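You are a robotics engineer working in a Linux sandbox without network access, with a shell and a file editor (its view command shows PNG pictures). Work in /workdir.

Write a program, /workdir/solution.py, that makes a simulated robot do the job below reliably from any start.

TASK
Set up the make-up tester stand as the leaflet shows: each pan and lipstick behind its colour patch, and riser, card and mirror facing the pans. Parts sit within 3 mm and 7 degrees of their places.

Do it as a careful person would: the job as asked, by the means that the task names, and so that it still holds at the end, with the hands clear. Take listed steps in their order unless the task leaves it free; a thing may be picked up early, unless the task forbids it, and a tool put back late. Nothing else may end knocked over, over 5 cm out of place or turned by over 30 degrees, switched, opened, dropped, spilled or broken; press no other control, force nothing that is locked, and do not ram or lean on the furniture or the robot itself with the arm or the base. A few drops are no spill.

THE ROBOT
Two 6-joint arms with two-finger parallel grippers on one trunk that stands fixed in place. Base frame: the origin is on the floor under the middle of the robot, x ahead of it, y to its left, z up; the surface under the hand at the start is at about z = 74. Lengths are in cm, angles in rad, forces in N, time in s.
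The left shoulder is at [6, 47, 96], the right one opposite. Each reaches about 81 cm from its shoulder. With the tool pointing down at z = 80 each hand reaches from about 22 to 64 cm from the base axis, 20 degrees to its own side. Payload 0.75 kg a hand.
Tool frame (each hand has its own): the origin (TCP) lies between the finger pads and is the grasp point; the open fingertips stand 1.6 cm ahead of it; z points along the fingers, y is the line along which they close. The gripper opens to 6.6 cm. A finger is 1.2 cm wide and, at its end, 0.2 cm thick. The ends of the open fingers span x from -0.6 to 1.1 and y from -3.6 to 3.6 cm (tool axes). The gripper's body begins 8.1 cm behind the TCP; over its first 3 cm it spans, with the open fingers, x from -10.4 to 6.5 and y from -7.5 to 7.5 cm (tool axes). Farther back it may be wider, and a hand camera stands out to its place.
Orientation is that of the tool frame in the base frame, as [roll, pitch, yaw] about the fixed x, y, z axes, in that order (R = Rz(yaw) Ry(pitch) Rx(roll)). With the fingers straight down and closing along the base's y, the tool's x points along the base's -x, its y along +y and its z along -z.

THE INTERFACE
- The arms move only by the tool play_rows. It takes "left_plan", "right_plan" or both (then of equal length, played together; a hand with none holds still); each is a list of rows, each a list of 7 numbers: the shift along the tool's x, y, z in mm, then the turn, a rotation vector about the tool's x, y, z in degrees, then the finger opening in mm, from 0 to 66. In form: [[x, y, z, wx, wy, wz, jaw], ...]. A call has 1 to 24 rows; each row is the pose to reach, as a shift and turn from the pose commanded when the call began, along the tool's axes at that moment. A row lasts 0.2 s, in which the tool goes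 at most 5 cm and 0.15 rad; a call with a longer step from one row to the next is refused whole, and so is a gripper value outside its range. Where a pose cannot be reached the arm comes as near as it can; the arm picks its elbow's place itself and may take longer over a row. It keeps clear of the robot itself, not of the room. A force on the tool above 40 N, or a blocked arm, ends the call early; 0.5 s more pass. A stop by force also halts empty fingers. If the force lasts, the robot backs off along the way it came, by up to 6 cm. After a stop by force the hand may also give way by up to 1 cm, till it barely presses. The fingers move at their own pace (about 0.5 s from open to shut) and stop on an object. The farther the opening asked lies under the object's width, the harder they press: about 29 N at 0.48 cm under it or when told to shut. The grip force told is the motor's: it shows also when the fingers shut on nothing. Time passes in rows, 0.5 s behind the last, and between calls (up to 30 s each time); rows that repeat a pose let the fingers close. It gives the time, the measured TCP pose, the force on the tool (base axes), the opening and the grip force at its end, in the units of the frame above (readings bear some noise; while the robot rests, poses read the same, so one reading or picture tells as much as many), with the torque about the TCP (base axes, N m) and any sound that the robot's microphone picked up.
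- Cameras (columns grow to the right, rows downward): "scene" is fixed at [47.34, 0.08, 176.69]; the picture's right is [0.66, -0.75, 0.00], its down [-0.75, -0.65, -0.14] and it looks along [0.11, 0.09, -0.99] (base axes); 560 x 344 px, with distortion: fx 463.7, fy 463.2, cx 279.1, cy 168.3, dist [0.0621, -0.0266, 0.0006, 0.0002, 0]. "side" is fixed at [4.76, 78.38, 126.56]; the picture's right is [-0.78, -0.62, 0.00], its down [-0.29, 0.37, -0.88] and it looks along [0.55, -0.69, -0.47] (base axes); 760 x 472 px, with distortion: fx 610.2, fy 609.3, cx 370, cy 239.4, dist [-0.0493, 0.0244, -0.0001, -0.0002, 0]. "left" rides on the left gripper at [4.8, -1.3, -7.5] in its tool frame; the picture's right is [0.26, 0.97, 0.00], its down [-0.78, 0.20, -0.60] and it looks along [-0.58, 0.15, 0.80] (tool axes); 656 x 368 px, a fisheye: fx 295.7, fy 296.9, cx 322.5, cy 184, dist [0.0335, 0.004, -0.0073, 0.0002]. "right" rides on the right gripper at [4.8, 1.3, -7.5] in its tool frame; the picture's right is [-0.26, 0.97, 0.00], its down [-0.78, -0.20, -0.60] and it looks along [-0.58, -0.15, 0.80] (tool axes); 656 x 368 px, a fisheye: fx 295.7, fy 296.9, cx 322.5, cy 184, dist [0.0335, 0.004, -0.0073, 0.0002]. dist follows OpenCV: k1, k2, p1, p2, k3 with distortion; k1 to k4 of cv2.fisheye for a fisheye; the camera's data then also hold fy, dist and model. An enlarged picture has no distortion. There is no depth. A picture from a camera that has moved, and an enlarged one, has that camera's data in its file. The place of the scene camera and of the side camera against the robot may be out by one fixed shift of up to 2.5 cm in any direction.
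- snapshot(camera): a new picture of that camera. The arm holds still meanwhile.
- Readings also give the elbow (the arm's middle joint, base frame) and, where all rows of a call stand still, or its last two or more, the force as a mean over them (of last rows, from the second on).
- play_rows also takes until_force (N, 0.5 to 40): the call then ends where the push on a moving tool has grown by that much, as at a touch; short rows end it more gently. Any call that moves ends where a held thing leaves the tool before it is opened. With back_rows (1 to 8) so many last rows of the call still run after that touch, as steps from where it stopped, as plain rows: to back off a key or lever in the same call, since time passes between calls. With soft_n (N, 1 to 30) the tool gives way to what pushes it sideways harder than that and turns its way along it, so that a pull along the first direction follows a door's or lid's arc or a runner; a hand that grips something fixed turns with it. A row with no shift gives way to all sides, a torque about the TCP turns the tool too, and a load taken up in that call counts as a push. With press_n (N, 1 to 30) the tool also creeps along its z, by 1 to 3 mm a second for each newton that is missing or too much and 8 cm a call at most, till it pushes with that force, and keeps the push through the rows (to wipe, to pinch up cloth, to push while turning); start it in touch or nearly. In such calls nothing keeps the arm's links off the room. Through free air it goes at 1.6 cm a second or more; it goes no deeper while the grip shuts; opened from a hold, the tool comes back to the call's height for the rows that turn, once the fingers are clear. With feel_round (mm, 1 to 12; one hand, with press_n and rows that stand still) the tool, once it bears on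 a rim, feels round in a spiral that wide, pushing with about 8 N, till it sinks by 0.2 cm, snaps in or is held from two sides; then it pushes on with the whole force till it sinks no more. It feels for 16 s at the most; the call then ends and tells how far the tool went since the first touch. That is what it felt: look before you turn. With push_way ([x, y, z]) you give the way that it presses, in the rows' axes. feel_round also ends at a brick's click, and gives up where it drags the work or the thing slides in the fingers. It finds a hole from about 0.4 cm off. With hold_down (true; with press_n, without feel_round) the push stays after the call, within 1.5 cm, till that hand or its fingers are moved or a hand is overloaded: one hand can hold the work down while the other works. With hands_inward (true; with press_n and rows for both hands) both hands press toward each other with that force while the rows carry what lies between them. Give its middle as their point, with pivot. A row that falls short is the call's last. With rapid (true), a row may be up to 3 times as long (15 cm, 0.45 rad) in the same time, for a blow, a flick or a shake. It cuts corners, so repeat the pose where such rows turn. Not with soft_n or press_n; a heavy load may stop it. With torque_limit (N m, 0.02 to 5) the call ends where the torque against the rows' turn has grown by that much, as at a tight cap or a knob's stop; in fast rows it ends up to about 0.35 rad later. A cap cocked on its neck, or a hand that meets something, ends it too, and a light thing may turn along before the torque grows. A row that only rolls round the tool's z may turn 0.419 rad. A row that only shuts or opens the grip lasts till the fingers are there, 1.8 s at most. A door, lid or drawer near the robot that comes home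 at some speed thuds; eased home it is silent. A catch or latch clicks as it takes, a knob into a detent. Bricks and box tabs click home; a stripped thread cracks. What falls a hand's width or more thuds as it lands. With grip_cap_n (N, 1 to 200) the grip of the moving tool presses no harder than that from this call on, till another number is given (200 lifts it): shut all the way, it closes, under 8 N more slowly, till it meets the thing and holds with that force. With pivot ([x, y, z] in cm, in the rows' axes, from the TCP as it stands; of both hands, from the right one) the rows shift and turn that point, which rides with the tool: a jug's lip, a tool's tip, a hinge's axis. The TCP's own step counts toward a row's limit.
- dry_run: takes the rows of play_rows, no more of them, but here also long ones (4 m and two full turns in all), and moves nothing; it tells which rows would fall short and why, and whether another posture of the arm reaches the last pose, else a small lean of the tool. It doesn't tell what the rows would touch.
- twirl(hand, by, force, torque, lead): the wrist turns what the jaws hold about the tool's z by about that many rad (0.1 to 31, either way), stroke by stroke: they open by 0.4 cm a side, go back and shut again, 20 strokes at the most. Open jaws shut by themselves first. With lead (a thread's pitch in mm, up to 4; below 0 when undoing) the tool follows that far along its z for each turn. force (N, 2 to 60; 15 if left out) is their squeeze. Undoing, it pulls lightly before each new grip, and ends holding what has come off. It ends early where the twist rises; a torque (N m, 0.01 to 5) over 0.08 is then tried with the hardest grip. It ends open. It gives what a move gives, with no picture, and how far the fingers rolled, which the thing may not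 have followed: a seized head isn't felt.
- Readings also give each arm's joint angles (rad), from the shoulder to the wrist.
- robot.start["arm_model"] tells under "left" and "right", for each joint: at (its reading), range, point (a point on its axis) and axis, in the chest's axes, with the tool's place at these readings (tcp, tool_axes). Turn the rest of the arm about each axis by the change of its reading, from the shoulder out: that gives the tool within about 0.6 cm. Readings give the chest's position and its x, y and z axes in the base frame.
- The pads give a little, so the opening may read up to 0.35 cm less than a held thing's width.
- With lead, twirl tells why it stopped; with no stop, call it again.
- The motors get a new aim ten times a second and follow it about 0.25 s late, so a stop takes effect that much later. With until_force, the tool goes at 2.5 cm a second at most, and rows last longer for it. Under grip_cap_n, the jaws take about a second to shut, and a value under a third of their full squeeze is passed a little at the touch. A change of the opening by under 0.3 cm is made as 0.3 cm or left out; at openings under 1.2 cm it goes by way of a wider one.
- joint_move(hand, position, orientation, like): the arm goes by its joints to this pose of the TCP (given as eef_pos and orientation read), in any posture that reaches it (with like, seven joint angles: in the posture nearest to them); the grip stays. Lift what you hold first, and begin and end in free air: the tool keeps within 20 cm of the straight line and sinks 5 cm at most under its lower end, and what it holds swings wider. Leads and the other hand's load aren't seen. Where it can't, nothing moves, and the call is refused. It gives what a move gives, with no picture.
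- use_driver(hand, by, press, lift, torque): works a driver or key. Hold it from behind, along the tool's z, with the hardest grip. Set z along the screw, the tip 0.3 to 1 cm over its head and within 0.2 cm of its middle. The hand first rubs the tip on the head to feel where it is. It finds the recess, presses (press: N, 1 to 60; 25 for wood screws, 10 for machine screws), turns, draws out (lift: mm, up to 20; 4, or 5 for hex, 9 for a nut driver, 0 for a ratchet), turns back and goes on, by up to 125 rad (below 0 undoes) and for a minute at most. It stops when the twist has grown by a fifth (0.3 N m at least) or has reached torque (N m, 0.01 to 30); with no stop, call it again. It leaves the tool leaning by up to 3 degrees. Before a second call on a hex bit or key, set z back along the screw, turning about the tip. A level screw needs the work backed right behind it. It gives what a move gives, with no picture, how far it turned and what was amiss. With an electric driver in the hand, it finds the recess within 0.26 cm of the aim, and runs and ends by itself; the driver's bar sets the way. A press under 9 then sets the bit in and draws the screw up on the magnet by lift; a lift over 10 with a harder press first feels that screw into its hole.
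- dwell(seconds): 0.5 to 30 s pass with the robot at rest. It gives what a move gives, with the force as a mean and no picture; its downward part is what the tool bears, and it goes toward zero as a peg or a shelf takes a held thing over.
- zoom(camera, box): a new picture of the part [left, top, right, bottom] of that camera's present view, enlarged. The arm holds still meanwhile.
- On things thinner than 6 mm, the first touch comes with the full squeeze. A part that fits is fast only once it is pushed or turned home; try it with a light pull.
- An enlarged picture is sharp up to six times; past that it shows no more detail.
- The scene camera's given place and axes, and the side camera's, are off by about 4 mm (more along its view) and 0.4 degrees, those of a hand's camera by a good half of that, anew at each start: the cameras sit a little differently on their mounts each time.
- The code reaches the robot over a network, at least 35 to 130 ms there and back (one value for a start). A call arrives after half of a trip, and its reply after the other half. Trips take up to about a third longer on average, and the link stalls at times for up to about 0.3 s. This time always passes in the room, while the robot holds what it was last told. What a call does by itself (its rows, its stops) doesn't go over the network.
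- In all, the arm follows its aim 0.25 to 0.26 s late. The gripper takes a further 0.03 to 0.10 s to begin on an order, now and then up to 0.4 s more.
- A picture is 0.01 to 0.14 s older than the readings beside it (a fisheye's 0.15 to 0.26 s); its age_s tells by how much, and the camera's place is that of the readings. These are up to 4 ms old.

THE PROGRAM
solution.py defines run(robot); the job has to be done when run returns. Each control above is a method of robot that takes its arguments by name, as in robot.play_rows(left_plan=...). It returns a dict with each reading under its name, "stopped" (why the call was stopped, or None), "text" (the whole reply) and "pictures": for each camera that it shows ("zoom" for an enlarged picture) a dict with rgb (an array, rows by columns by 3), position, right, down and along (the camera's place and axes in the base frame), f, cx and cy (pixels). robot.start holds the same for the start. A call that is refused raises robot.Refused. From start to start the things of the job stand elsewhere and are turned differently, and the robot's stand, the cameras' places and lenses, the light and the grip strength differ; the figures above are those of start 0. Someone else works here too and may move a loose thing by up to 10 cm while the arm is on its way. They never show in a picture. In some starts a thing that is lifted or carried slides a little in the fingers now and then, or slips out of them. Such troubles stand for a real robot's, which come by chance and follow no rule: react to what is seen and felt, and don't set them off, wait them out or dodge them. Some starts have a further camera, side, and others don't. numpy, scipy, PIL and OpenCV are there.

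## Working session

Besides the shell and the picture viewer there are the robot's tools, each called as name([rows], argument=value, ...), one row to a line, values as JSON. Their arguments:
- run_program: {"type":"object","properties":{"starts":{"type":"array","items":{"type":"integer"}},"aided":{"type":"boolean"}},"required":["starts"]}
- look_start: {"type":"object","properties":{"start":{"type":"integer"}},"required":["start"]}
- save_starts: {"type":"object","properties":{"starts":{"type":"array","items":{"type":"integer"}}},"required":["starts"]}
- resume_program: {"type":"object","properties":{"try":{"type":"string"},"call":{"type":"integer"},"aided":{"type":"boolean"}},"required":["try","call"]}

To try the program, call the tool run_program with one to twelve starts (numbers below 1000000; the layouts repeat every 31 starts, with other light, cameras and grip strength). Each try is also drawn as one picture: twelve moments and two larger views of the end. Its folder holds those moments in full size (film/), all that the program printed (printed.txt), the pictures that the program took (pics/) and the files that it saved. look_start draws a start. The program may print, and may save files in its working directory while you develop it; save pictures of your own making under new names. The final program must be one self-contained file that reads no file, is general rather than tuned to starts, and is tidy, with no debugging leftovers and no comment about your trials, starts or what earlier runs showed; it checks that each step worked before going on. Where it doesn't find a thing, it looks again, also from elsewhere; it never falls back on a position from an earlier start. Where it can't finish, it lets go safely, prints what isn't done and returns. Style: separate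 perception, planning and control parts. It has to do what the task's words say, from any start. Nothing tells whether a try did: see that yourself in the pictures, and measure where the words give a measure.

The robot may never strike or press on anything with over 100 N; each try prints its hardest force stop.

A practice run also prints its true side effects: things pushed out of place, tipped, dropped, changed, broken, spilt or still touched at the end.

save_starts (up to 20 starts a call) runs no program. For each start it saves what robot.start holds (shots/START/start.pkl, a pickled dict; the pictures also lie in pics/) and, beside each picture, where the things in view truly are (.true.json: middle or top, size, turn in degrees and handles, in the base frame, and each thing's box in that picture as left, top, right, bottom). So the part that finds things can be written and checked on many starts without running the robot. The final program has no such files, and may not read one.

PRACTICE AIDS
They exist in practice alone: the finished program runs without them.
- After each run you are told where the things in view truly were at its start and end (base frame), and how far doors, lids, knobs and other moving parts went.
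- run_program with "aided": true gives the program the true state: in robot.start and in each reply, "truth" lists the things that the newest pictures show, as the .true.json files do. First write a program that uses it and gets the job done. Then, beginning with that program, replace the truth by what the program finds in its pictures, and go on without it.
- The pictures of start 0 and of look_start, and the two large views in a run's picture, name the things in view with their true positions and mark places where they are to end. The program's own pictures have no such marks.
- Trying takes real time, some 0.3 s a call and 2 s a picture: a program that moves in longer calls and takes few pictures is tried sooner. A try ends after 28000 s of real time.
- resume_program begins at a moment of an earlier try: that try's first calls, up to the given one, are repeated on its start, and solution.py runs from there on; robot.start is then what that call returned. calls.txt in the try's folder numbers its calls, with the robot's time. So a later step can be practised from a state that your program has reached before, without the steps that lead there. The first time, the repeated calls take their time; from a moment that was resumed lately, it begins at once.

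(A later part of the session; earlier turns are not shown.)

```bash
cd /workdir && cat src/p70_job.py
```

```text
# ---------------------------------------------------------------------------
# The job
# ---------------------------------------------------------------------------

# Places on the table to look at, each with the slant of the look.
LOOKOUTS = [(51, 36, 35), (48, -8, 36), (58, -14, 40), (40, 14, 40), (56, -22, 42), (42, 36, 35), (40, -6, 35),
            (60, 38, 35), (62, -4, 30), (50, -18, 20), (48, 44, 20), (52, 2, 20), (36, 28, 20), (64, -22, 25)]
ABOVE_MOUTH, ENTERED = 0.35, 0.29
ATTEMPTS, ROUNDS = 10, 3


class Job:
    def __init__(self, robot):
        self.robot, self.scene = robot, Scene()
        self.arms = [Arm(robot, name) for name in ('left', 'right')]

    @property
    def middle(self):
        """The base's place or, till that is known, the middle of the work area."""
        return (*WORK_AREA.mean(0)[:2], TABLE_Z) if self.scene.base.pose is None else self.scene.base.place

    def other(self, arm):
        return self.arms[arm is self.arms[0]]

    def nearest(self, part):
        return sorted(self.arms, key=lambda arm: length(part.place - arm.chain.shoulder))

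    def obstacles(self, arm):
        return Obstacles(room_bodies(self.scene) + self.other(arm).bodies())

    def travel(self, arm, tool):
        goal = np.clip(arm.calibration.solve(tool), *arm.chain.limits.T)
        arm.sweep(route(arm, goal, self.obstacles(arm)))

    def park(self, arm, facing=None):
        """Takes the arm aside, to where its camera can watch the base, or the face of a card at the pose facing."""
        tool = None if facing is None else fronting(arm, facing, self.obstacles(arm))
        if tool is None:
            tool = watching(arm, (31, -40 * arm.chain.side, 108), np.add(self.middle, (0, 0, 4)))
        if length(six_of(inverse(arm.pose) @ tool) * (1, 1, 1, 40, 40, 40)) > 4:
            self.travel(arm, tool)
        if facing is not None and arm.jaw < WIDEST:
            arm.set_jaw(WIDEST)

    def take_in(self, view, arm, searches):
        """Brings all that is known up to date with a view; gives the fit of each thing that was expected in it."""
        fits = align(view, arm, self.scene, self.other(arm).bodies(), searches)
        review(view, self.scene, fits, riders_of(arm))
        search_all(view, self.scene, riders_of(arm))
        return fits

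    def look(self, arm, points=None, searches=NEAR):
        view = arm.view(points)
        return view, self.take_in(view, arm, searches)

    def look_at(self, arm, place, slant):
        """Goes to see a place on the table from some way off."""
        self.park(self.other(arm))
        self.travel(arm, viewing(arm, (*place[:2], TABLE_Z), 36, slant))
        view, fits = self.look(arm, searches=FAR)
        found = [part for part in self.scene.parts if part.root not in fits or fits[part.root].good]
        check_fronts(view, self.scene, found, [*arm.bodies(), *self.other(arm).bodies()])
        return fits

    def look_on_base(self, arm, points=None):
        """A view that is calibrated on the base, as a list; it is empty if the base does not show."""
        known = self.scene.base.pose
        for again in (True, False):
            view, fits = self.look(arm, points, NEAR if points is None else (40, *FAR))
            if locked(fits, self.scene):
                return [view]
            if again and not anchor(view if points is None else arm.view(), arm, self.scene):
                arm.calibration.distrust()
            if self.scene.base.pose is not known:
                raise Trouble('the base has been moved')
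        return []

    def look_twice(self, arm, part):
        """Views of a part on or over the base: from the hand that is at it and, enlarged, from the other one."""
        around = np.array(list(itertools.product((-7, 7), (-7, 7), (-3, 12 if part is self.scene.card else 7)))) + part.place
        return self.look_on_base(arm) + self.look_on_base(self.other(arm), around)

    def look_at_load(self, arm, seat=None):
        """Finds the part in the arm's fingers; over the base, with the other hand's camera too."""
        part, over_base = arm.load, seat and seat.host and seat.host.root is self.scene.base
        views = self.look_twice(arm, part) if over_base else [self.look(arm)[0]]
        if not views:
            self.park(arm)
            self.find_base(self.other(arm))
            raise Trouble('the base did not show')
        return fit_part(views, part, play_in_fingers(part), [*self.scene.bodies(), *arm.bodies(loaded=False)])

    def survey(self):
        """Finds the base, calibrates both arms on it and finds all other things."""
        scene = self.scene
        for arm in self.arms:
            arm.sweep([arm.chain.solve(shifted(20, -58 * arm.chain.side, 102) @ turned('y', 180))])
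        plain = self.robot.start['pictures']['scene']
        box = box_around(plain, carry(inverse(camera_pose(plain)), np.clip(WORK_AREA, (36, -10, 0), (74, 44, 200))))
        view = View(self.robot.zoom(camera='scene', box=box)['pictures']['zoom'])
        play = moved_spread(spread(z=1.5, rx=0.3, ry=0.3), inverse(view.pose) @ shifted(*WORK_AREA.mean(0)))
        for thing in (scene.base, scene.leaflet):
            if fit := search(view, scene, thing, camera_spread=play if thing is scene.base else None):
                scene.settle(thing, fit.pose)
        for arm in self.arms:
            self.find_base(arm)
        self.find_missing()

    def find_base(self, arm):
        """Goes to see the whole base, from several places if need be, and calibrates the arm on it."""
        for slant in (22, 10, 35) if arm.name == 'left' else (48, 55, 42):
            self.travel(arm, viewing(arm, self.middle, 34, slant))
            view = arm.view()
            if anchor(view, arm, self.scene):
                self.take_in(view, arm, NEAR)
                self.park(arm)
                return
        raise Trouble('the base was not found')

    def find_missing(self):
        """Looks at one place of the table after the other till all things are found, first where some were lost."""
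        scene = self.scene
        near = [(*thing.place[:2], slant) for slant in (35, 20) for thing in scene.missing if thing.place is not None]
        for x, y, slant in near + LOOKOUTS:
            if all(thing.sought for thing in scene.missing):
                return
            self.look_at(self.arms[int(y < 5)], (x, y), slant)
        for thing in scene.missing:
            thing.sought = True
            for part in scene.load(thing):
                part.lose()

    def find_front(self, part):
        """Looks at a part with a print from several places till it is clear which way it faces."""
        for slant, arm in zip((42, 42, 30, 52), self.nearest(part) * 2):
            if part.shape.marks and part.pose is not None and part.front_evidence < 0.3:
                self.look_at(arm, part.place, slant)

    def locate(self, arm, part, doubt):
        """Looks at a part that the arm is about to take."""
        holder = part.parent if part.parent in self.arms else None
        loose = part if part.root is self.scene.base else part.root
        loose.doubt = max(loose.doubt, doubt)
        view, fits = self.look(arm)
        if holder:
            others = [*self.scene.bodies(), *arm.bodies(), *holder.bodies(loaded=False)]
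            fits[part] = fit_part([view], part, spread(doubt, doubt, doubt, 1.5, 1.5, 1.5), others)
        if part not in fits or not fits[part].good or part.pose is None:
            if holder is None and part.pose is not None:
                loose.lose()
                search_all(view, self.scene, riders_of(arm))
            raise Trouble(f'the {part.name} is not where it was')

    def take(self, arm, part, grasp):
        """Goes to the part and shuts the fingers on it."""
        part.failed.add((arm, grasp))
        arm.jaw = min(grasp.opening + 1, WIDEST)
        for _ in range(3):
            self.travel(arm, part.pose @ grasp.entry @ shifted(z=-STANDOFF))
            self.locate(arm, part, 0.6)
            if length((inverse(arm.pose) @ part.pose @ grasp.entry)[:2, 3]) < 0.7:
                break
        try:
            arm.jaw = grasp.opening
            arm.home_in(part.pose @ grasp.entry @ shifted(z=-1.3 - 1.2 * bool(grasp.lean)), 0.3, 2)
            self.locate(arm, part, 0.3)
            arm.home_in(part.pose @ grasp.entry, 0.13, trust=0.8)
            pose = part.pose @ grasp.tipping
            if grasp.lean:
                arm.straight(pose @ grasp.pose, 0.6, 0.8)
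            arm.set_jaw(0)
            if abs(arm.width + 0.07 - grasp.width) > 0.12 + 0.1 * grasp.width:
                raise Trouble(f'the fingers missed the {part.name}')
        except Trouble:
            arm.let_go(grasp.opening)
            raise
        part.failed.remove((arm, grasp))
        part.put(centred(pose, arm.pose, grasp), arm)
        arm.load, arm.grasp = part, grasp

    def pick(self, part, stop):
        self.park(self.other(stop.arm))
        part.offset = stop.seat.offset
        self.take(stop.arm, part, stop.grasp)
        stop.arm.straight(Seat(None, part.pose, stop.seat.depth).raised(stop.seat.depth + HOVER) @ inverse(part.offset))

    def hand_over(self, part, meeting):
        giver, taker = meeting.give.arm, meeting.take.arm
        self.park(taker)
        self.travel(giver, meeting.pose @ inverse(part.offset))
        if part is self.scene.card:
            self.park(taker, part.pose)
            self.locate(taker, part, 0.8)
        else:
            self.look_at_load(giver)
        part.offset = part.offset @ meeting.turn
        self.take(taker, part, meeting.take.grasp)
        giver.let_go(giver.grasp.width + 2, STANDOFF + 2)
        self.park(giver)

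    def line_up(self, arm, part, seat):
        """Brings the held part just over the seat, in steps from above so that the joints keep their way."""
        for _ in range(3):
            for height in (1.1, 0.7, ABOVE_MOUTH)[not seat.depth:]:
                arm.straight(seat.raised(seat.depth + height) @ inverse(part.offset))
            if not seat.depth:
                return
            self.look_at_load(arm, seat)
            miss = inverse(seat.pose) @ part.pose
            print('   miss', miss[:3, 3].round(2), np.degrees(vector_of(miss)).round(1))  # dev
            if length(miss[:2, 3]) < 0.16 and length(vector_of(miss)) < 0.035:
                return
            arm.straight(seat.raised(seat.depth + 1.5) @ inverse(part.offset))

    def press(self, arm, part, seat, poses):
        """Leads the held part through these poses; gives how far it then is beside the seat and above it."""
        arm.glide([pose @ inverse(part.offset) for pose in poses], 0.3, trust=0)
        miss = (inverse(seat.pose) @ part.pose if seat.depth else part.pose - seat.pose)[:3, 3]
        print('   sunk', (inverse(seat.pose) @ poses[-1])[:3, 3].round(2), miss.round(2))  # dev
        return miss[:2], miss[2]

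    def enter(self, arm, part, seat, via):
        """Lowers the part by way of via into the seat's mouth; where it bears on the rim, slides it about with a light touch."""
        aside, entered = np.zeros(2), seat.raised(max(seat.depth - 0.55, -0.12))
        place, height = self.press(arm, part, seat, [*via, entered])
        toward = unit(carry(inverse(seat.pose), arm.chain.shoulder)[:2])
        for wanted in ([0.05 * toward, *(circle(0.2, 5) @ [toward, toward[::-1] * (-1, 1)])] if seat.depth else ()):
            if height < seat.depth - ENTERED:
                break
            aside = aside + wanted - place
            aside = wanted + (aside - wanted) / max(length(aside - wanted) / 0.3, 1)
            place, height = self.press(arm, part, seat, [entered @ shifted(*aside)])
        return place, height

    def insert(self, part, stop):
        """Lines the held part up with its seat and lowers it there. Tells whether it went in."""
        arm, seat = stop.arm, stop.seat
        mouth, via = corner_first(stop) if part is self.scene.card else (seat, [])
        self.line_up(arm, part, mouth)
        place, height = self.enter(arm, part, mouth, [mouth.raised(seat.depth + 0.1)])
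        if via and height < seat.depth - ENTERED:
            place, height = self.enter(arm, part, seat, [pose @ shifted(y=0.6 * place[1]) for pose in via])
        if seat.depth > 0.6 and height < seat.depth - ENTERED:
            place, height = self.press(arm, part, seat, [seat.raised(-0.15) @ shifted(*0.6 * place)])
        return height < min(max(0.25, 0.45 * seat.depth), 0.5) and (not (part.stand and seat.depth) or self.is_in(arm, part, seat))

    def set_down(self, part, stop):
        """Brings the held part to the seat and lets go of it there."""
        arm, seat = stop.arm, stop.seat
        self.travel(arm, seat.raised(seat.depth + HOVER) @ inverse(part.offset))
        if part is self.scene.card:
            self.park(self.other(arm), seat.pose)
        self.look_at_load(arm, seat)
        slide = part.offset @ stop.grasp.pose
        if length(vector_of(slide)) > 0.15 or length(carry(slide, FINGERTIP) - FINGERTIP) > 0.6:
            raise Trouble(f'the {part.name} has slid in the fingers')
        try:
            for _ in range(4):
                if self.insert(part, stop):
                    break
                arm.straight(shifted(z=seat.depth + 1.5 - (part.pose - seat.pose)[2, 3]) @ arm.pose)
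                self.look_at_load(arm, seat)
            else:
                part.failed.add((arm, arm.grasp))
                raise Trouble(f'the {part.name} did not go in')
        except Trouble:
            if arm.load and part.pose[2, 3] < seat.pose[2, 3] + seat.depth + HOVER:
                arm.straight(shifted(z=seat.depth + HOVER) @ arm.pose)
            raise
        upright = min(part.turns, key=lambda turn: length(vector_of(inverse(part.home.pose @ turn) @ seat.pose)))
        part.seated = part.home.turned(upright) if seat.host is part.home.host else None
        part.put(seat.pose, seat.host)
        arm.let_go(stop.opening)
        if part.done:
            check_seat(self.look_twice(arm, part), self.scene, part, [*arm.bodies(), *self.other(arm).bodies()])

    def is_in(self, arm, part, seat):
        """Looks whether the held part is in its hole."""
        self.look_at_load(arm, seat)
        miss = inverse(seat.pose) @ part.pose
        print('   seen', miss[:3, 3].round(2), np.degrees(vector_of(miss)).round(1))  # dev
        return miss[2, 3] < 0.5 * seat.depth and lean_of(miss) < 5

    def inspect(self):
        """Looks at the whole stand with both hands and checks every part on it."""
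        base, views = self.scene.base, []
        for arm, slant in zip(self.arms, (25, 48)):
            self.park(self.other(arm))
            self.travel(arm, viewing(arm, base.place, 32, slant))
            views += self.look_on_base(arm, carry(base.pose, base.shape.points + (0, 0, 3)))
            self.park(arm)
        for part in self.scene.parts:
            check_seat(views, self.scene, part, [])

    def shed(self, arm):
        """Puts what the arm holds back into its stand or, failing that, down on the table."""
        part = arm.load
        with self.attempt():
            if part and (stop := return_leg(self.scene, arm)):
                self.set_down(part, stop)
        if arm.load is None:
            return
        tool = shedding(self.scene, arm)
        if tool is not None:
            self.travel(arm, shifted(z=HOVER) @ tool)
            arm.straight(tool, trust=0)
        part.lose()
        arm.let_go(arm.grasp.width + RELEASE_ROOM)

    def empty_hands(self, keep=None):
        for arm in self.arms:
            if arm.load not in (None, keep):
                self.shed(arm)

    def next_leg(self, part):
        """What to move next for the sake of a part, which may be a neighbour in its way, and the steps of that."""
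        cost, steps = plan(self.scene, part, self.arms)
        print(part.name, 'cost', round(cost, 2), steps and [(s.arm.name, round(180 - lean_of(s.grasp.pose)), s.grasp.lean, s.grasp.width) for s in steps[:2]], steps and (len(steps), steps[1].seat.slant))  # dev
        if steps:
            return part, steps
        if part.parent not in self.arms:
            neighbour, steps = clearing_leg(self.scene, part, self.arms)
            if steps:
                return neighbour, steps
            self.look_at(self.nearest(part)[0], part.place, 35)
        elif not part.failed:
            self.shed(part.parent)
        part.failed.clear()
        raise Trouble(f'no way was found for the {part.name}')

    def advance(self, part):
        """Takes a part to its place, or a stage nearer to it."""
        self.empty_hands(keep=part)
        self.find_missing()
        if part.parent not in self.arms and part.pose is not None:
            self.find_front(part)
        if part.pose is None or part.home.host.pose is None:
            raise Trouble(f'the {part.name} or its place was not found')
        moved, steps = self.next_leg(part)
        if isinstance(steps[0], Stop):
            self.pick(moved, steps[0])
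        for meeting in steps[2:]:
            self.hand_over(moved, meeting)
        self.set_down(moved, steps[1])

    def install(self, part):
        """Tries several times to get a part to its place."""
        part.root.sought = False
        for _ in range(ATTEMPTS):
            if part.done or part.home.host in self.scene.parts and not part.home.host.done:
                return
            with self.attempt():
                self.advance(part)

    @contextlib.contextmanager
    def attempt(self):
        """Reports a step that does not work out, and goes on after it."""
        try:
            yield
        except (Trouble, self.robot.Refused) as trouble:
            print(f'Trouble: {trouble}.')

    def assemble(self):
        """Goes through the leaflet, and again for what is not in place after that."""
        for _ in range(ROUNDS):
            with self.attempt():
                if not all(arm.anchored for arm in self.arms):
                    self.survey()
                for part in self.scene.parts:
                    self.install(part)
                self.empty_hands()
                self.inspect()
                if all(part.done for part in self.scene.parts):
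                    return
        for arm in self.arms:
            with self.attempt():
                self.shed(arm)
                self.park(arm)


def centred(pose, tool, grasp):
    """Where a part at pose comes to lie when the fingers shut on it: their faces bring its own in line."""
    held = inverse(tool) @ pose
    meant = inverse(grasp.pose)
    point = carry(grasp.pose, FINGERTIP)
    error = vector_of(held[:3, :3] @ meant[:3, :3].T) * (0, 1, 0)
    rotation = rotation_of(error) @ meant[:3, :3]
    return tool @ rigid(rotation, carry(held, point) * (1, 0, 1) - rotation @ point)


def run(robot):
    job = Job(robot)
    job.assemble()
    undone = [part.name for part in job.scene.parts if not part.done]
    print(f"Not in place: {', '.join(undone)}." if undone else 'All parts are in place.')
```

```bash
cd /workdir && cat src/p30_vision.py
```

```text
# ---------------------------------------------------------------------------
# Perception: pictures, and fitting known shapes to their edges
# ---------------------------------------------------------------------------

NEAR, FAR = (14, 8, 4, 3), (24, 14, 8, 4, 3)  # how many pixels off an edge is sought, round by round
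PALETTE = np.array([rgb for rgb, _, _ in COLOURS.values()], np.float32)
SHADES = np.array([shades for _, *shades in COLOURS.values()], np.float32)
GLOSSY = np.isin(list(COLOURS), [colour for _, row in PAN_ROWS for colour in row] + list(LIPSTICK_ROW))
CREASELESS = np.isin(list(COLOURS), ['black', 'brass'])
PALE = np.isin(list(COLOURS), ['white', 'shade'])
PALE_WORTH = 0.3  # the edges of pale things are faint and easily taken for one another


def colour_misfit(pixels, colour, glint=0.0):
    """How unlike each pixel is to any shade of the colour with this index, whitened by glint; about 1 at the limit."""
    rgb, shades = (1 - glint) * PALETTE[colour] + glint, np.maximum(SHADES[colour], 0.5 * bool(glint))
    shade = np.clip((pixels * rgb).sum(-1) / (rgb * rgb).sum(-1), shades[..., 0], shades[..., 1])
    return length(pixels - shade[..., None] * rgb) / (0.025 + 0.07 * length(pixels))


def likeness(pixels, colour):
    return 1 / (1 + (colour_misfit(pixels, colour) / 1.3) ** 4)


def balance(rgb):
    """The gains that give the table its known colour or, if too little of it shows, make white things white."""
    pixels = cv2.blur(rgb.astype(np.float32), (5, 5))[::3, ::3].reshape(-1, 3)
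    red, green, blue = pixels.T
    table = (green > 1.22 * red) & (blue > 1.17 * red) & (green > 35) & (np.abs(green - blue) < 0.16 * green)
    if table.mean() < 0.04:
        return 1 / np.maximum(np.median(pixels[pixels.min(1) >= np.percentile(pixels.min(1), 70)], axis=0), 1)
    lit = pixels[table & (green >= np.percentile(green[table], 30))]
    return PALETTE[COLOUR_INDEX['table']] / np.median(lit, axis=0)


def camera_pose(picture):
    axes = np.column_stack([picture['right'], picture['down'], picture['along']])
    return rigid(Rotation.from_matrix(axes).as_matrix(), picture['position'])


def box_around(picture, points):
    """The part of a camera's plain picture that holds the points, which are given in the camera's axes."""
    slant = np.arctan2(length(points[:, :2]), points[:, 2])
    radius = slant if picture.get('model') == 'fisheye' else np.tan(slant)
    pixels = unit(points[:, :2]) * radius[:, None] * picture['f'] + (picture['cx'], picture['cy'])
    size = np.array(picture['rgb'].shape[1::-1])
    return [*np.clip(pixels.min(0), 0, size - 40).astype(int).tolist(), *np.clip(pixels.max(0), 40, size).astype(int).tolist()]


class View:
    """An enlarged picture, free of distortion; pose leads from the camera's axes to the world's."""

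    def __init__(self, picture):
        self.pose = camera_pose(picture)
        self.focal, self.centre = picture['f'], np.array([picture['cx'], picture['cy']])
        self.size = np.array(picture['rgb'].shape[1::-1])
        self.image = cv2.GaussianBlur((picture['rgb'] * balance(picture['rgb'])).astype(np.float32), (0, 0), 1.0)
        self.maps, self.mapped = np.zeros((len(COLOURS), *(self.size[::-1] + 1) // 2 + 2), np.float32), set()

    def lens(self, points):
        """Pixels of points given in the camera's axes."""
        return points[..., :2] / np.maximum(points[..., 2:], 1e-3) * self.focal + self.centre

    def pixels(self, points):
        return self.lens(carry(inverse(self.pose), points))

    def shows(self, pixels, margin=3):
        return ((pixels >= margin) & (pixels < self.size - margin)).all(-1)

    def resolves(self, points, size):
        """Whether a thing of this radius at each of the points is near enough to be told from others."""
        return self.focal / length(points - self.pose[:3, 3]) > (5.4 if size < 10 else 2)

    def sample(self, pixels):
        """The colours at an array of pixels."""
        flat = pixels.reshape(-1, 2).astype(np.float32)
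        padded = np.resize(flat, (len(flat) // 1024 + 1, 1024, 2)) if len(flat) else np.zeros((1, 1, 2), np.float32)
        values = cv2.remap(self.image, padded, None, cv2.INTER_LINEAR, borderMode=cv2.BORDER_REPLICATE)
        return values.reshape(-1, 3)[:len(flat)].reshape(*pixels.shape[:-1], 3)

    def has(self, points, colour):
        """How well the picture has the colour with this index at each of the points, from 0 to 1."""
        for one in set(np.flatnonzero(np.bincount(np.ravel(colour) % len(COLOURS)))) - self.mapped:
            self.maps[one, 1:-1, 1:-1] = likeness(self.image[::2, ::2], one)
            self.mapped.add(one)
        cells = np.clip(self.pixels(points) / 2 + 1.5, 0, np.array(self.maps.shape[:0:-1]) - 1).astype(int)
        return self.maps[colour, cells[..., 1], cells[..., 0]]


def cast(origin, rays, bodies):
    """Depth and colour of what each ray meets among bodies, which lists (shape, pose)."""
    depth, colour = np.full(len(rays), np.inf), np.full(len(rays), -1)
    for shape, pose in bodies:
        hit, its_colour = shape.first_hit(carry(inverse(pose), origin), rays @ pose[:3, :3])
        nearer = hit < depth
        depth[nearer], colour[nearer] = hit[nearer], its_colour[nearer]
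    return depth, colour


@dataclass
class Outline:
    """The points of a shape's edges that a view should show, in the shape's own axes."""
    points: np.ndarray
    outward: np.ndarray
    ways: np.ndarray
    inner: np.ndarray
    outer: np.ndarray


def visible_outline(view, shape, pose, others):
    """The shape's silhouette, the borders of its marks, and the creases between its lit tops and its darker sides."""
    eye = carry(inverse(pose), view.pose[:3, 3])
    sight = unit(shape.edge_points - eye)
    first, second = (sight * shape.first).sum(1), (sight * shape.second).sum(1)
    printed, rise = shape.outer >= 0, (shape.first - shape.second) @ pose[2, :3]
    crease = ~printed & (np.maximum(first, second) < -0.2) & (np.abs(rise) > 0.8) & ~CREASELESS[shape.inner]
    away = np.where(crease[:, None], np.sign(rise)[:, None] * (shape.second - shape.first),
                    shape.second + ~printed[:, None] * shape.first)
    chosen = np.where(printed, first < -0.15, crease | (first * second < 0))
    chosen &= view.shows(view.pixels(carry(pose, shape.edge_points)))
    chosen &= np.abs((sight * shape.edge_ways).sum(1)) < 0.95
    points, ways, sight = shape.edge_points[chosen], shape.edge_ways[chosen], sight[chosen]
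    outward = unit(np.cross(ways, sight))
    outward *= np.sign((outward * away[chosen]).sum(1))[:, None]
    reach = length(points - eye)
    rays = [unit(sight + side * outward * 1.5 / view.focal) @ pose[:3, :3].T for side in (0, 1, -1)]
    depth, colour = cast(view.pose[:3, 3], np.vstack(rays), [(shape, pose), *others])
    depth, colour = depth.reshape(3, -1), colour.reshape(3, -1)
    inner, outer = np.where(colour[2] < 0, shape.inner[chosen], colour[2]), colour[1]
    keep = (depth[0] > reach - 0.06) & (depth[1:] > reach * (1 - 10 / view.focal) - 0.3).all(0)
    keep &= crease[chosen] | (inner != outer)
    return Outline(points[keep], outward[keep], ways[keep], inner[keep], outer[keep])


def find_edges(view, outline, pose, search):
    """Looks across the outline for the step from its inner to its outer colour.

    Gives the pixels found, the normals there and a weight from 0 to 1 for each.
    """
    start, ahead, beside = (view.pixels(carry(pose, outline.points + 0.01 * step))
                            for step in (0, outline.ways, outline.outward))
    way = unit(ahead - start)
    normal = way[:, ::-1] * (1, -1)
    normal *= np.sign((normal * (beside - start)).sum(1))[:, None]
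    steps = np.arange(-search - 4, search + 5)
    line = start[:, None] + steps[:, None] * normal[:, None]
    profile = np.mean([view.sample(line + side * way[:, None]) for side in (-1.5, 0, 1.5)], axis=0)
    inside = (profile[:, :-8] + profile[:, 1:-7] + profile[:, 2:-6]) / 3
    outside = (profile[:, 8:] + profile[:, 7:-1] + profile[:, 6:-2]) / 3
    step = outside - inside
    slope = ((profile[:, 5:-3] - profile[:, 3:-5]) * unit(step)).sum(-1)
    inner, outer = outline.inner[:, None], outline.outer[:, None]
    fits_inner, fits_outer = colour_misfit(inside, inner), colour_misfit(outside, outer)
    glinting = 0.6 + np.minimum(colour_misfit(inside, inner, 0.45), colour_misfit(inside, inner, 0.85))
    fits_inner = np.where(GLOSSY[inner] & ~PALE[outer], np.minimum(fits_inner, glinting), fits_inner)
    contrast = length(step) / (0.1 + 0.1 * length(inside + outside))
    sameness = np.where(inner == outer, 15 * (length(outside) / (length(inside) + 0.01) - 0.82),
                        3 * (fits_inner - colour_misfit(outside, inner)) + 1.5)
    score = (np.minimum(contrast, 1) / (1 + (fits_inner / 1.6) ** 4) / (1 + np.exp(np.clip(sameness, -30, 30)))
             * np.where(outer >= 0, 0.35 + 0.65 / (1 + (fits_outer / 1.6) ** 4), 0.6))
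    peak = np.zeros_like(slope, bool)
    peak[:, 1:-1] = (slope[:, 1:-1] >= slope[:, :-2]) & (slope[:, 1:-1] > slope[:, 2:])
    score *= peak * view.shows(line[:, 4:-4])
    best = np.argmax(score * np.exp(-0.5 * (steps[4:-4] / search) ** 2), axis=1).clip(1, 2 * search - 1)
    rows = np.arange(len(best))
    before, at, after = (slope[rows, best + side] for side in (-1, 0, 1))
    fraction = np.clip(0.5 * (before - after) / np.minimum(before - 2 * at + after, -1e-6), -0.5, 0.5)
    return start + (steps[4:-4][best] + fraction)[:, None] * normal, normal, score[rows, best]


def filling(view, shape, pose, others):
    """The share of a shape that the view should show, and how well the picture has its colours there."""
    points, eye = carry(pose, shape.fillers), view.pose[:3, 3]
    rays = unit(points - eye)
    depth, colour = cast(eye, rays, [(shape, pose)])
    seen = view.shows(view.pixels(points)) & (cast(eye, rays, others)[0] > depth)
    plain = seen & (colour != COLOUR_INDEX['glass'])
    return seen.mean(), view.has(points[plain], colour[plain]).sum() / max(plain.sum(), 1)


def print_match(view, shape, pose, others):
    """How much more the shape's marks look like print than like their ground, from -1 to 1; 0 if none shows.

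    Glass may show any colour, so it is known by not having that of its ground all over.
    """
    eye, votes = view.pose[:3, 3], []
    for mark in shape.marks:
        points = carry(pose, 0.5 * mark.points + 0.5 * mark.points.mean(0))
        rays = unit(points - eye)
        seen = (rays @ pose[:3, :3] @ mark.normal < -0.25) & (cast(eye, rays, others)[0] > length(points - eye))
        printed, ground = (view.has(points, COLOUR_INDEX[colour]) for colour in (mark.colour, mark.ground))
        printed = 1 - np.percentile(ground, 25) if mark.colour == 'glass' else printed
        votes += list(seen * view.shows(view.pixels(points)) * (printed - ground))
    return np.mean(votes)


def spread(x=0.0, y=0.0, z=0.0, rx=0.0, ry=0.0, rz=0.0):
    """How far a pose may be off: columns of shifts (cm) and turns (given in degrees)."""
    sizes = np.r_[x, y, z, np.radians([rx, ry, rz])]
    return np.diag(sizes)[:, sizes > 0]


def moved_spread(columns, frame):
    """A spread given in the axes of frame, in the axes in which frame itself is given."""
    (x, y, z), turn = frame[:3, 3], frame[:3, :3] @ columns[3:]
    return np.vstack([frame[:3, :3] @ columns[:3] + np.array([(0, -z, y), (z, 0, -x), (-y, x, 0)]) @ turn, turn])


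def level_spread(pose, shift, turn):
    """The spread, in its own axes, of a thing at pose that may slide and turn on the table."""
    return moved_spread(spread(shift, shift, rz=turn), rigid(pose[:3, :3].T))


@dataclass(eq=False)
class Fit:
    """A shape's pose, free within spread (its own axes) on the fit that carries it, and how well the pictures bear it out.

    Of the seen points of its outline, share lie on a matching edge. Of its body, shown should be in
    the pictures; fill tells how well the colour matches there.
    """
    shape: Shape
    pose: np.ndarray
    spread: np.ndarray = field(default_factory=spread)
    carrier: 'Fit' = None
    seen: int = 0
    share: float = 0.0
    shown: float = 0.0
    fill: float = 0.0

    @property
    def in_view(self):
        return self.shown > 0.55 or self.shown > 0.3 and self.seen > 250

    @property
    def convincing(self):
        return self.seen >= 40 and self.share > 0.56 and self.fill > 0.55

    @property
    def gone(self):
        return self.seen >= 40 and self.share < 0.3 and self.share + self.fill < 0.5

    @property
    def good(self):
        return self.seen >= 20 and self.share > (min(0.45, 0.68 - 0.45 * self.fill) if self.fill > 0.25 else 0.75)


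def pooled(fits):
    """The first of the fits, judged by how well the pictures bear out all of them."""
    seen, share, shown, fill, area = np.array([(fit.seen, fit.share, fit.shown, fit.fill, fit.shape.areas.sum()) for fit in fits]).T
    return replace(fits[0], seen=seen.sum(), share=np.average(share, weights=seen + 1e-6),
                   shown=np.average(shown, weights=area), fill=np.average(fill, weights=shown * area + 1e-6))


def fit_shapes(views, fits, others=(), riders=(), camera_spread=None, searches=(10, 6, 3, 3)):
    """Moves the shapes, and the first view's camera within camera_spread (its own axes), onto the pictures' edges.

    others are bodies that stand in the world, riders are bodies given in that camera's axes.
    Gives how far the camera went along the columns of camera_spread, and the covariance of that.
    """
    def around(fit):
        return [*others, *((shape, views[0].pose @ pose) for shape, pose in riders),
                *((other.shape, other.pose) for other in fits if other is not fit)]

    def ground(fit):
        return fit.carrier.pose if fit.carrier else np.eye(4)

    camera_spread = spread() if camera_spread is None else camera_spread
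    bounds = np.cumsum([camera_spread.shape[1], *(fit.spread.shape[1] for fit in fits)])
    camera_slot, slots = slice(bounds[0]), {fit: slice(*pair) for fit, *pair in zip(fits, bounds, bounds[1:])}
    camera, origins, state = views[0].pose, [inverse(ground(fit)) @ fit.pose for fit in fits], np.zeros(bounds[-1])
    for search in searches:
        found = []
        for view, fit in itertools.product(views, fits):
            outline = visible_outline(view, fit.shape, fit.pose, around(fit))
            found.append((view, fit, outline, *find_edges(view, outline, fit.pose, search)))
        for tolerance in np.geomspace(0.8 * search, max(0.3 * search, 0.8), 4):
            information, pull, matches = np.eye(len(state)), -state, {fit: [] for fit in fits}
            for view, fit, outline, pixels, normal, weight in found:
                seen = carry(inverse(view.pose) @ fit.pose, outline.points)
                miss = ((pixels - view.lens(seen)) * normal).sum(1)
                slope = np.column_stack([normal, -(normal * seen[:, :2]).sum(1) / seen[:, 2]]) * view.focal / seen[:, 2:]
                slope, jacobian, link = np.hstack([slope, np.cross(seen, slope)]), np.zeros((len(seen), len(state))), fit
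                if view is views[0]:
                    jacobian[:, camera_slot] = -slope @ camera_spread
                while link:
                    jacobian[:, slots[link]] = slope @ moved_spread(link.spread, inverse(view.pose) @ link.pose)
                    link = link.carrier
                telling = np.where(PALE[outline.inner], PALE_WORTH, 1)
                trust = weight * telling ** (2 * (search > 6)) / (1 + (miss / tolerance) ** 2) ** 2 / (1.2 * tolerance) ** 2
                information += jacobian.T @ (trust[:, None] * jacobian)
                pull += jacobian.T @ (trust * miss)
                matches[fit].extend(zip(telling * (weight > 0.2) * (np.abs(miss) < 1.6), telling))
            state += np.linalg.solve(information, pull)
            views[0].pose = camera @ twist(camera_spread @ state[camera_slot])
            for fit, origin in zip(fits, origins):
                fit.pose = ground(fit) @ origin @ twist(fit.spread @ state[slots[fit]])
    for fit, matched in matches.items():
        shown, fill = np.transpose([filling(view, fit.shape, fit.pose, around(fit)) for view in views])
        fit.seen, fit.share = len(matched), np.divide(*np.sum([(0, 1e-6), *matched], axis=0))
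        fit.shown, fit.fill = shown.max(), np.average(fill, weights=shown + 1e-6)
    return state[camera_slot], np.linalg.inv(information)[camera_slot, camera_slot]
```

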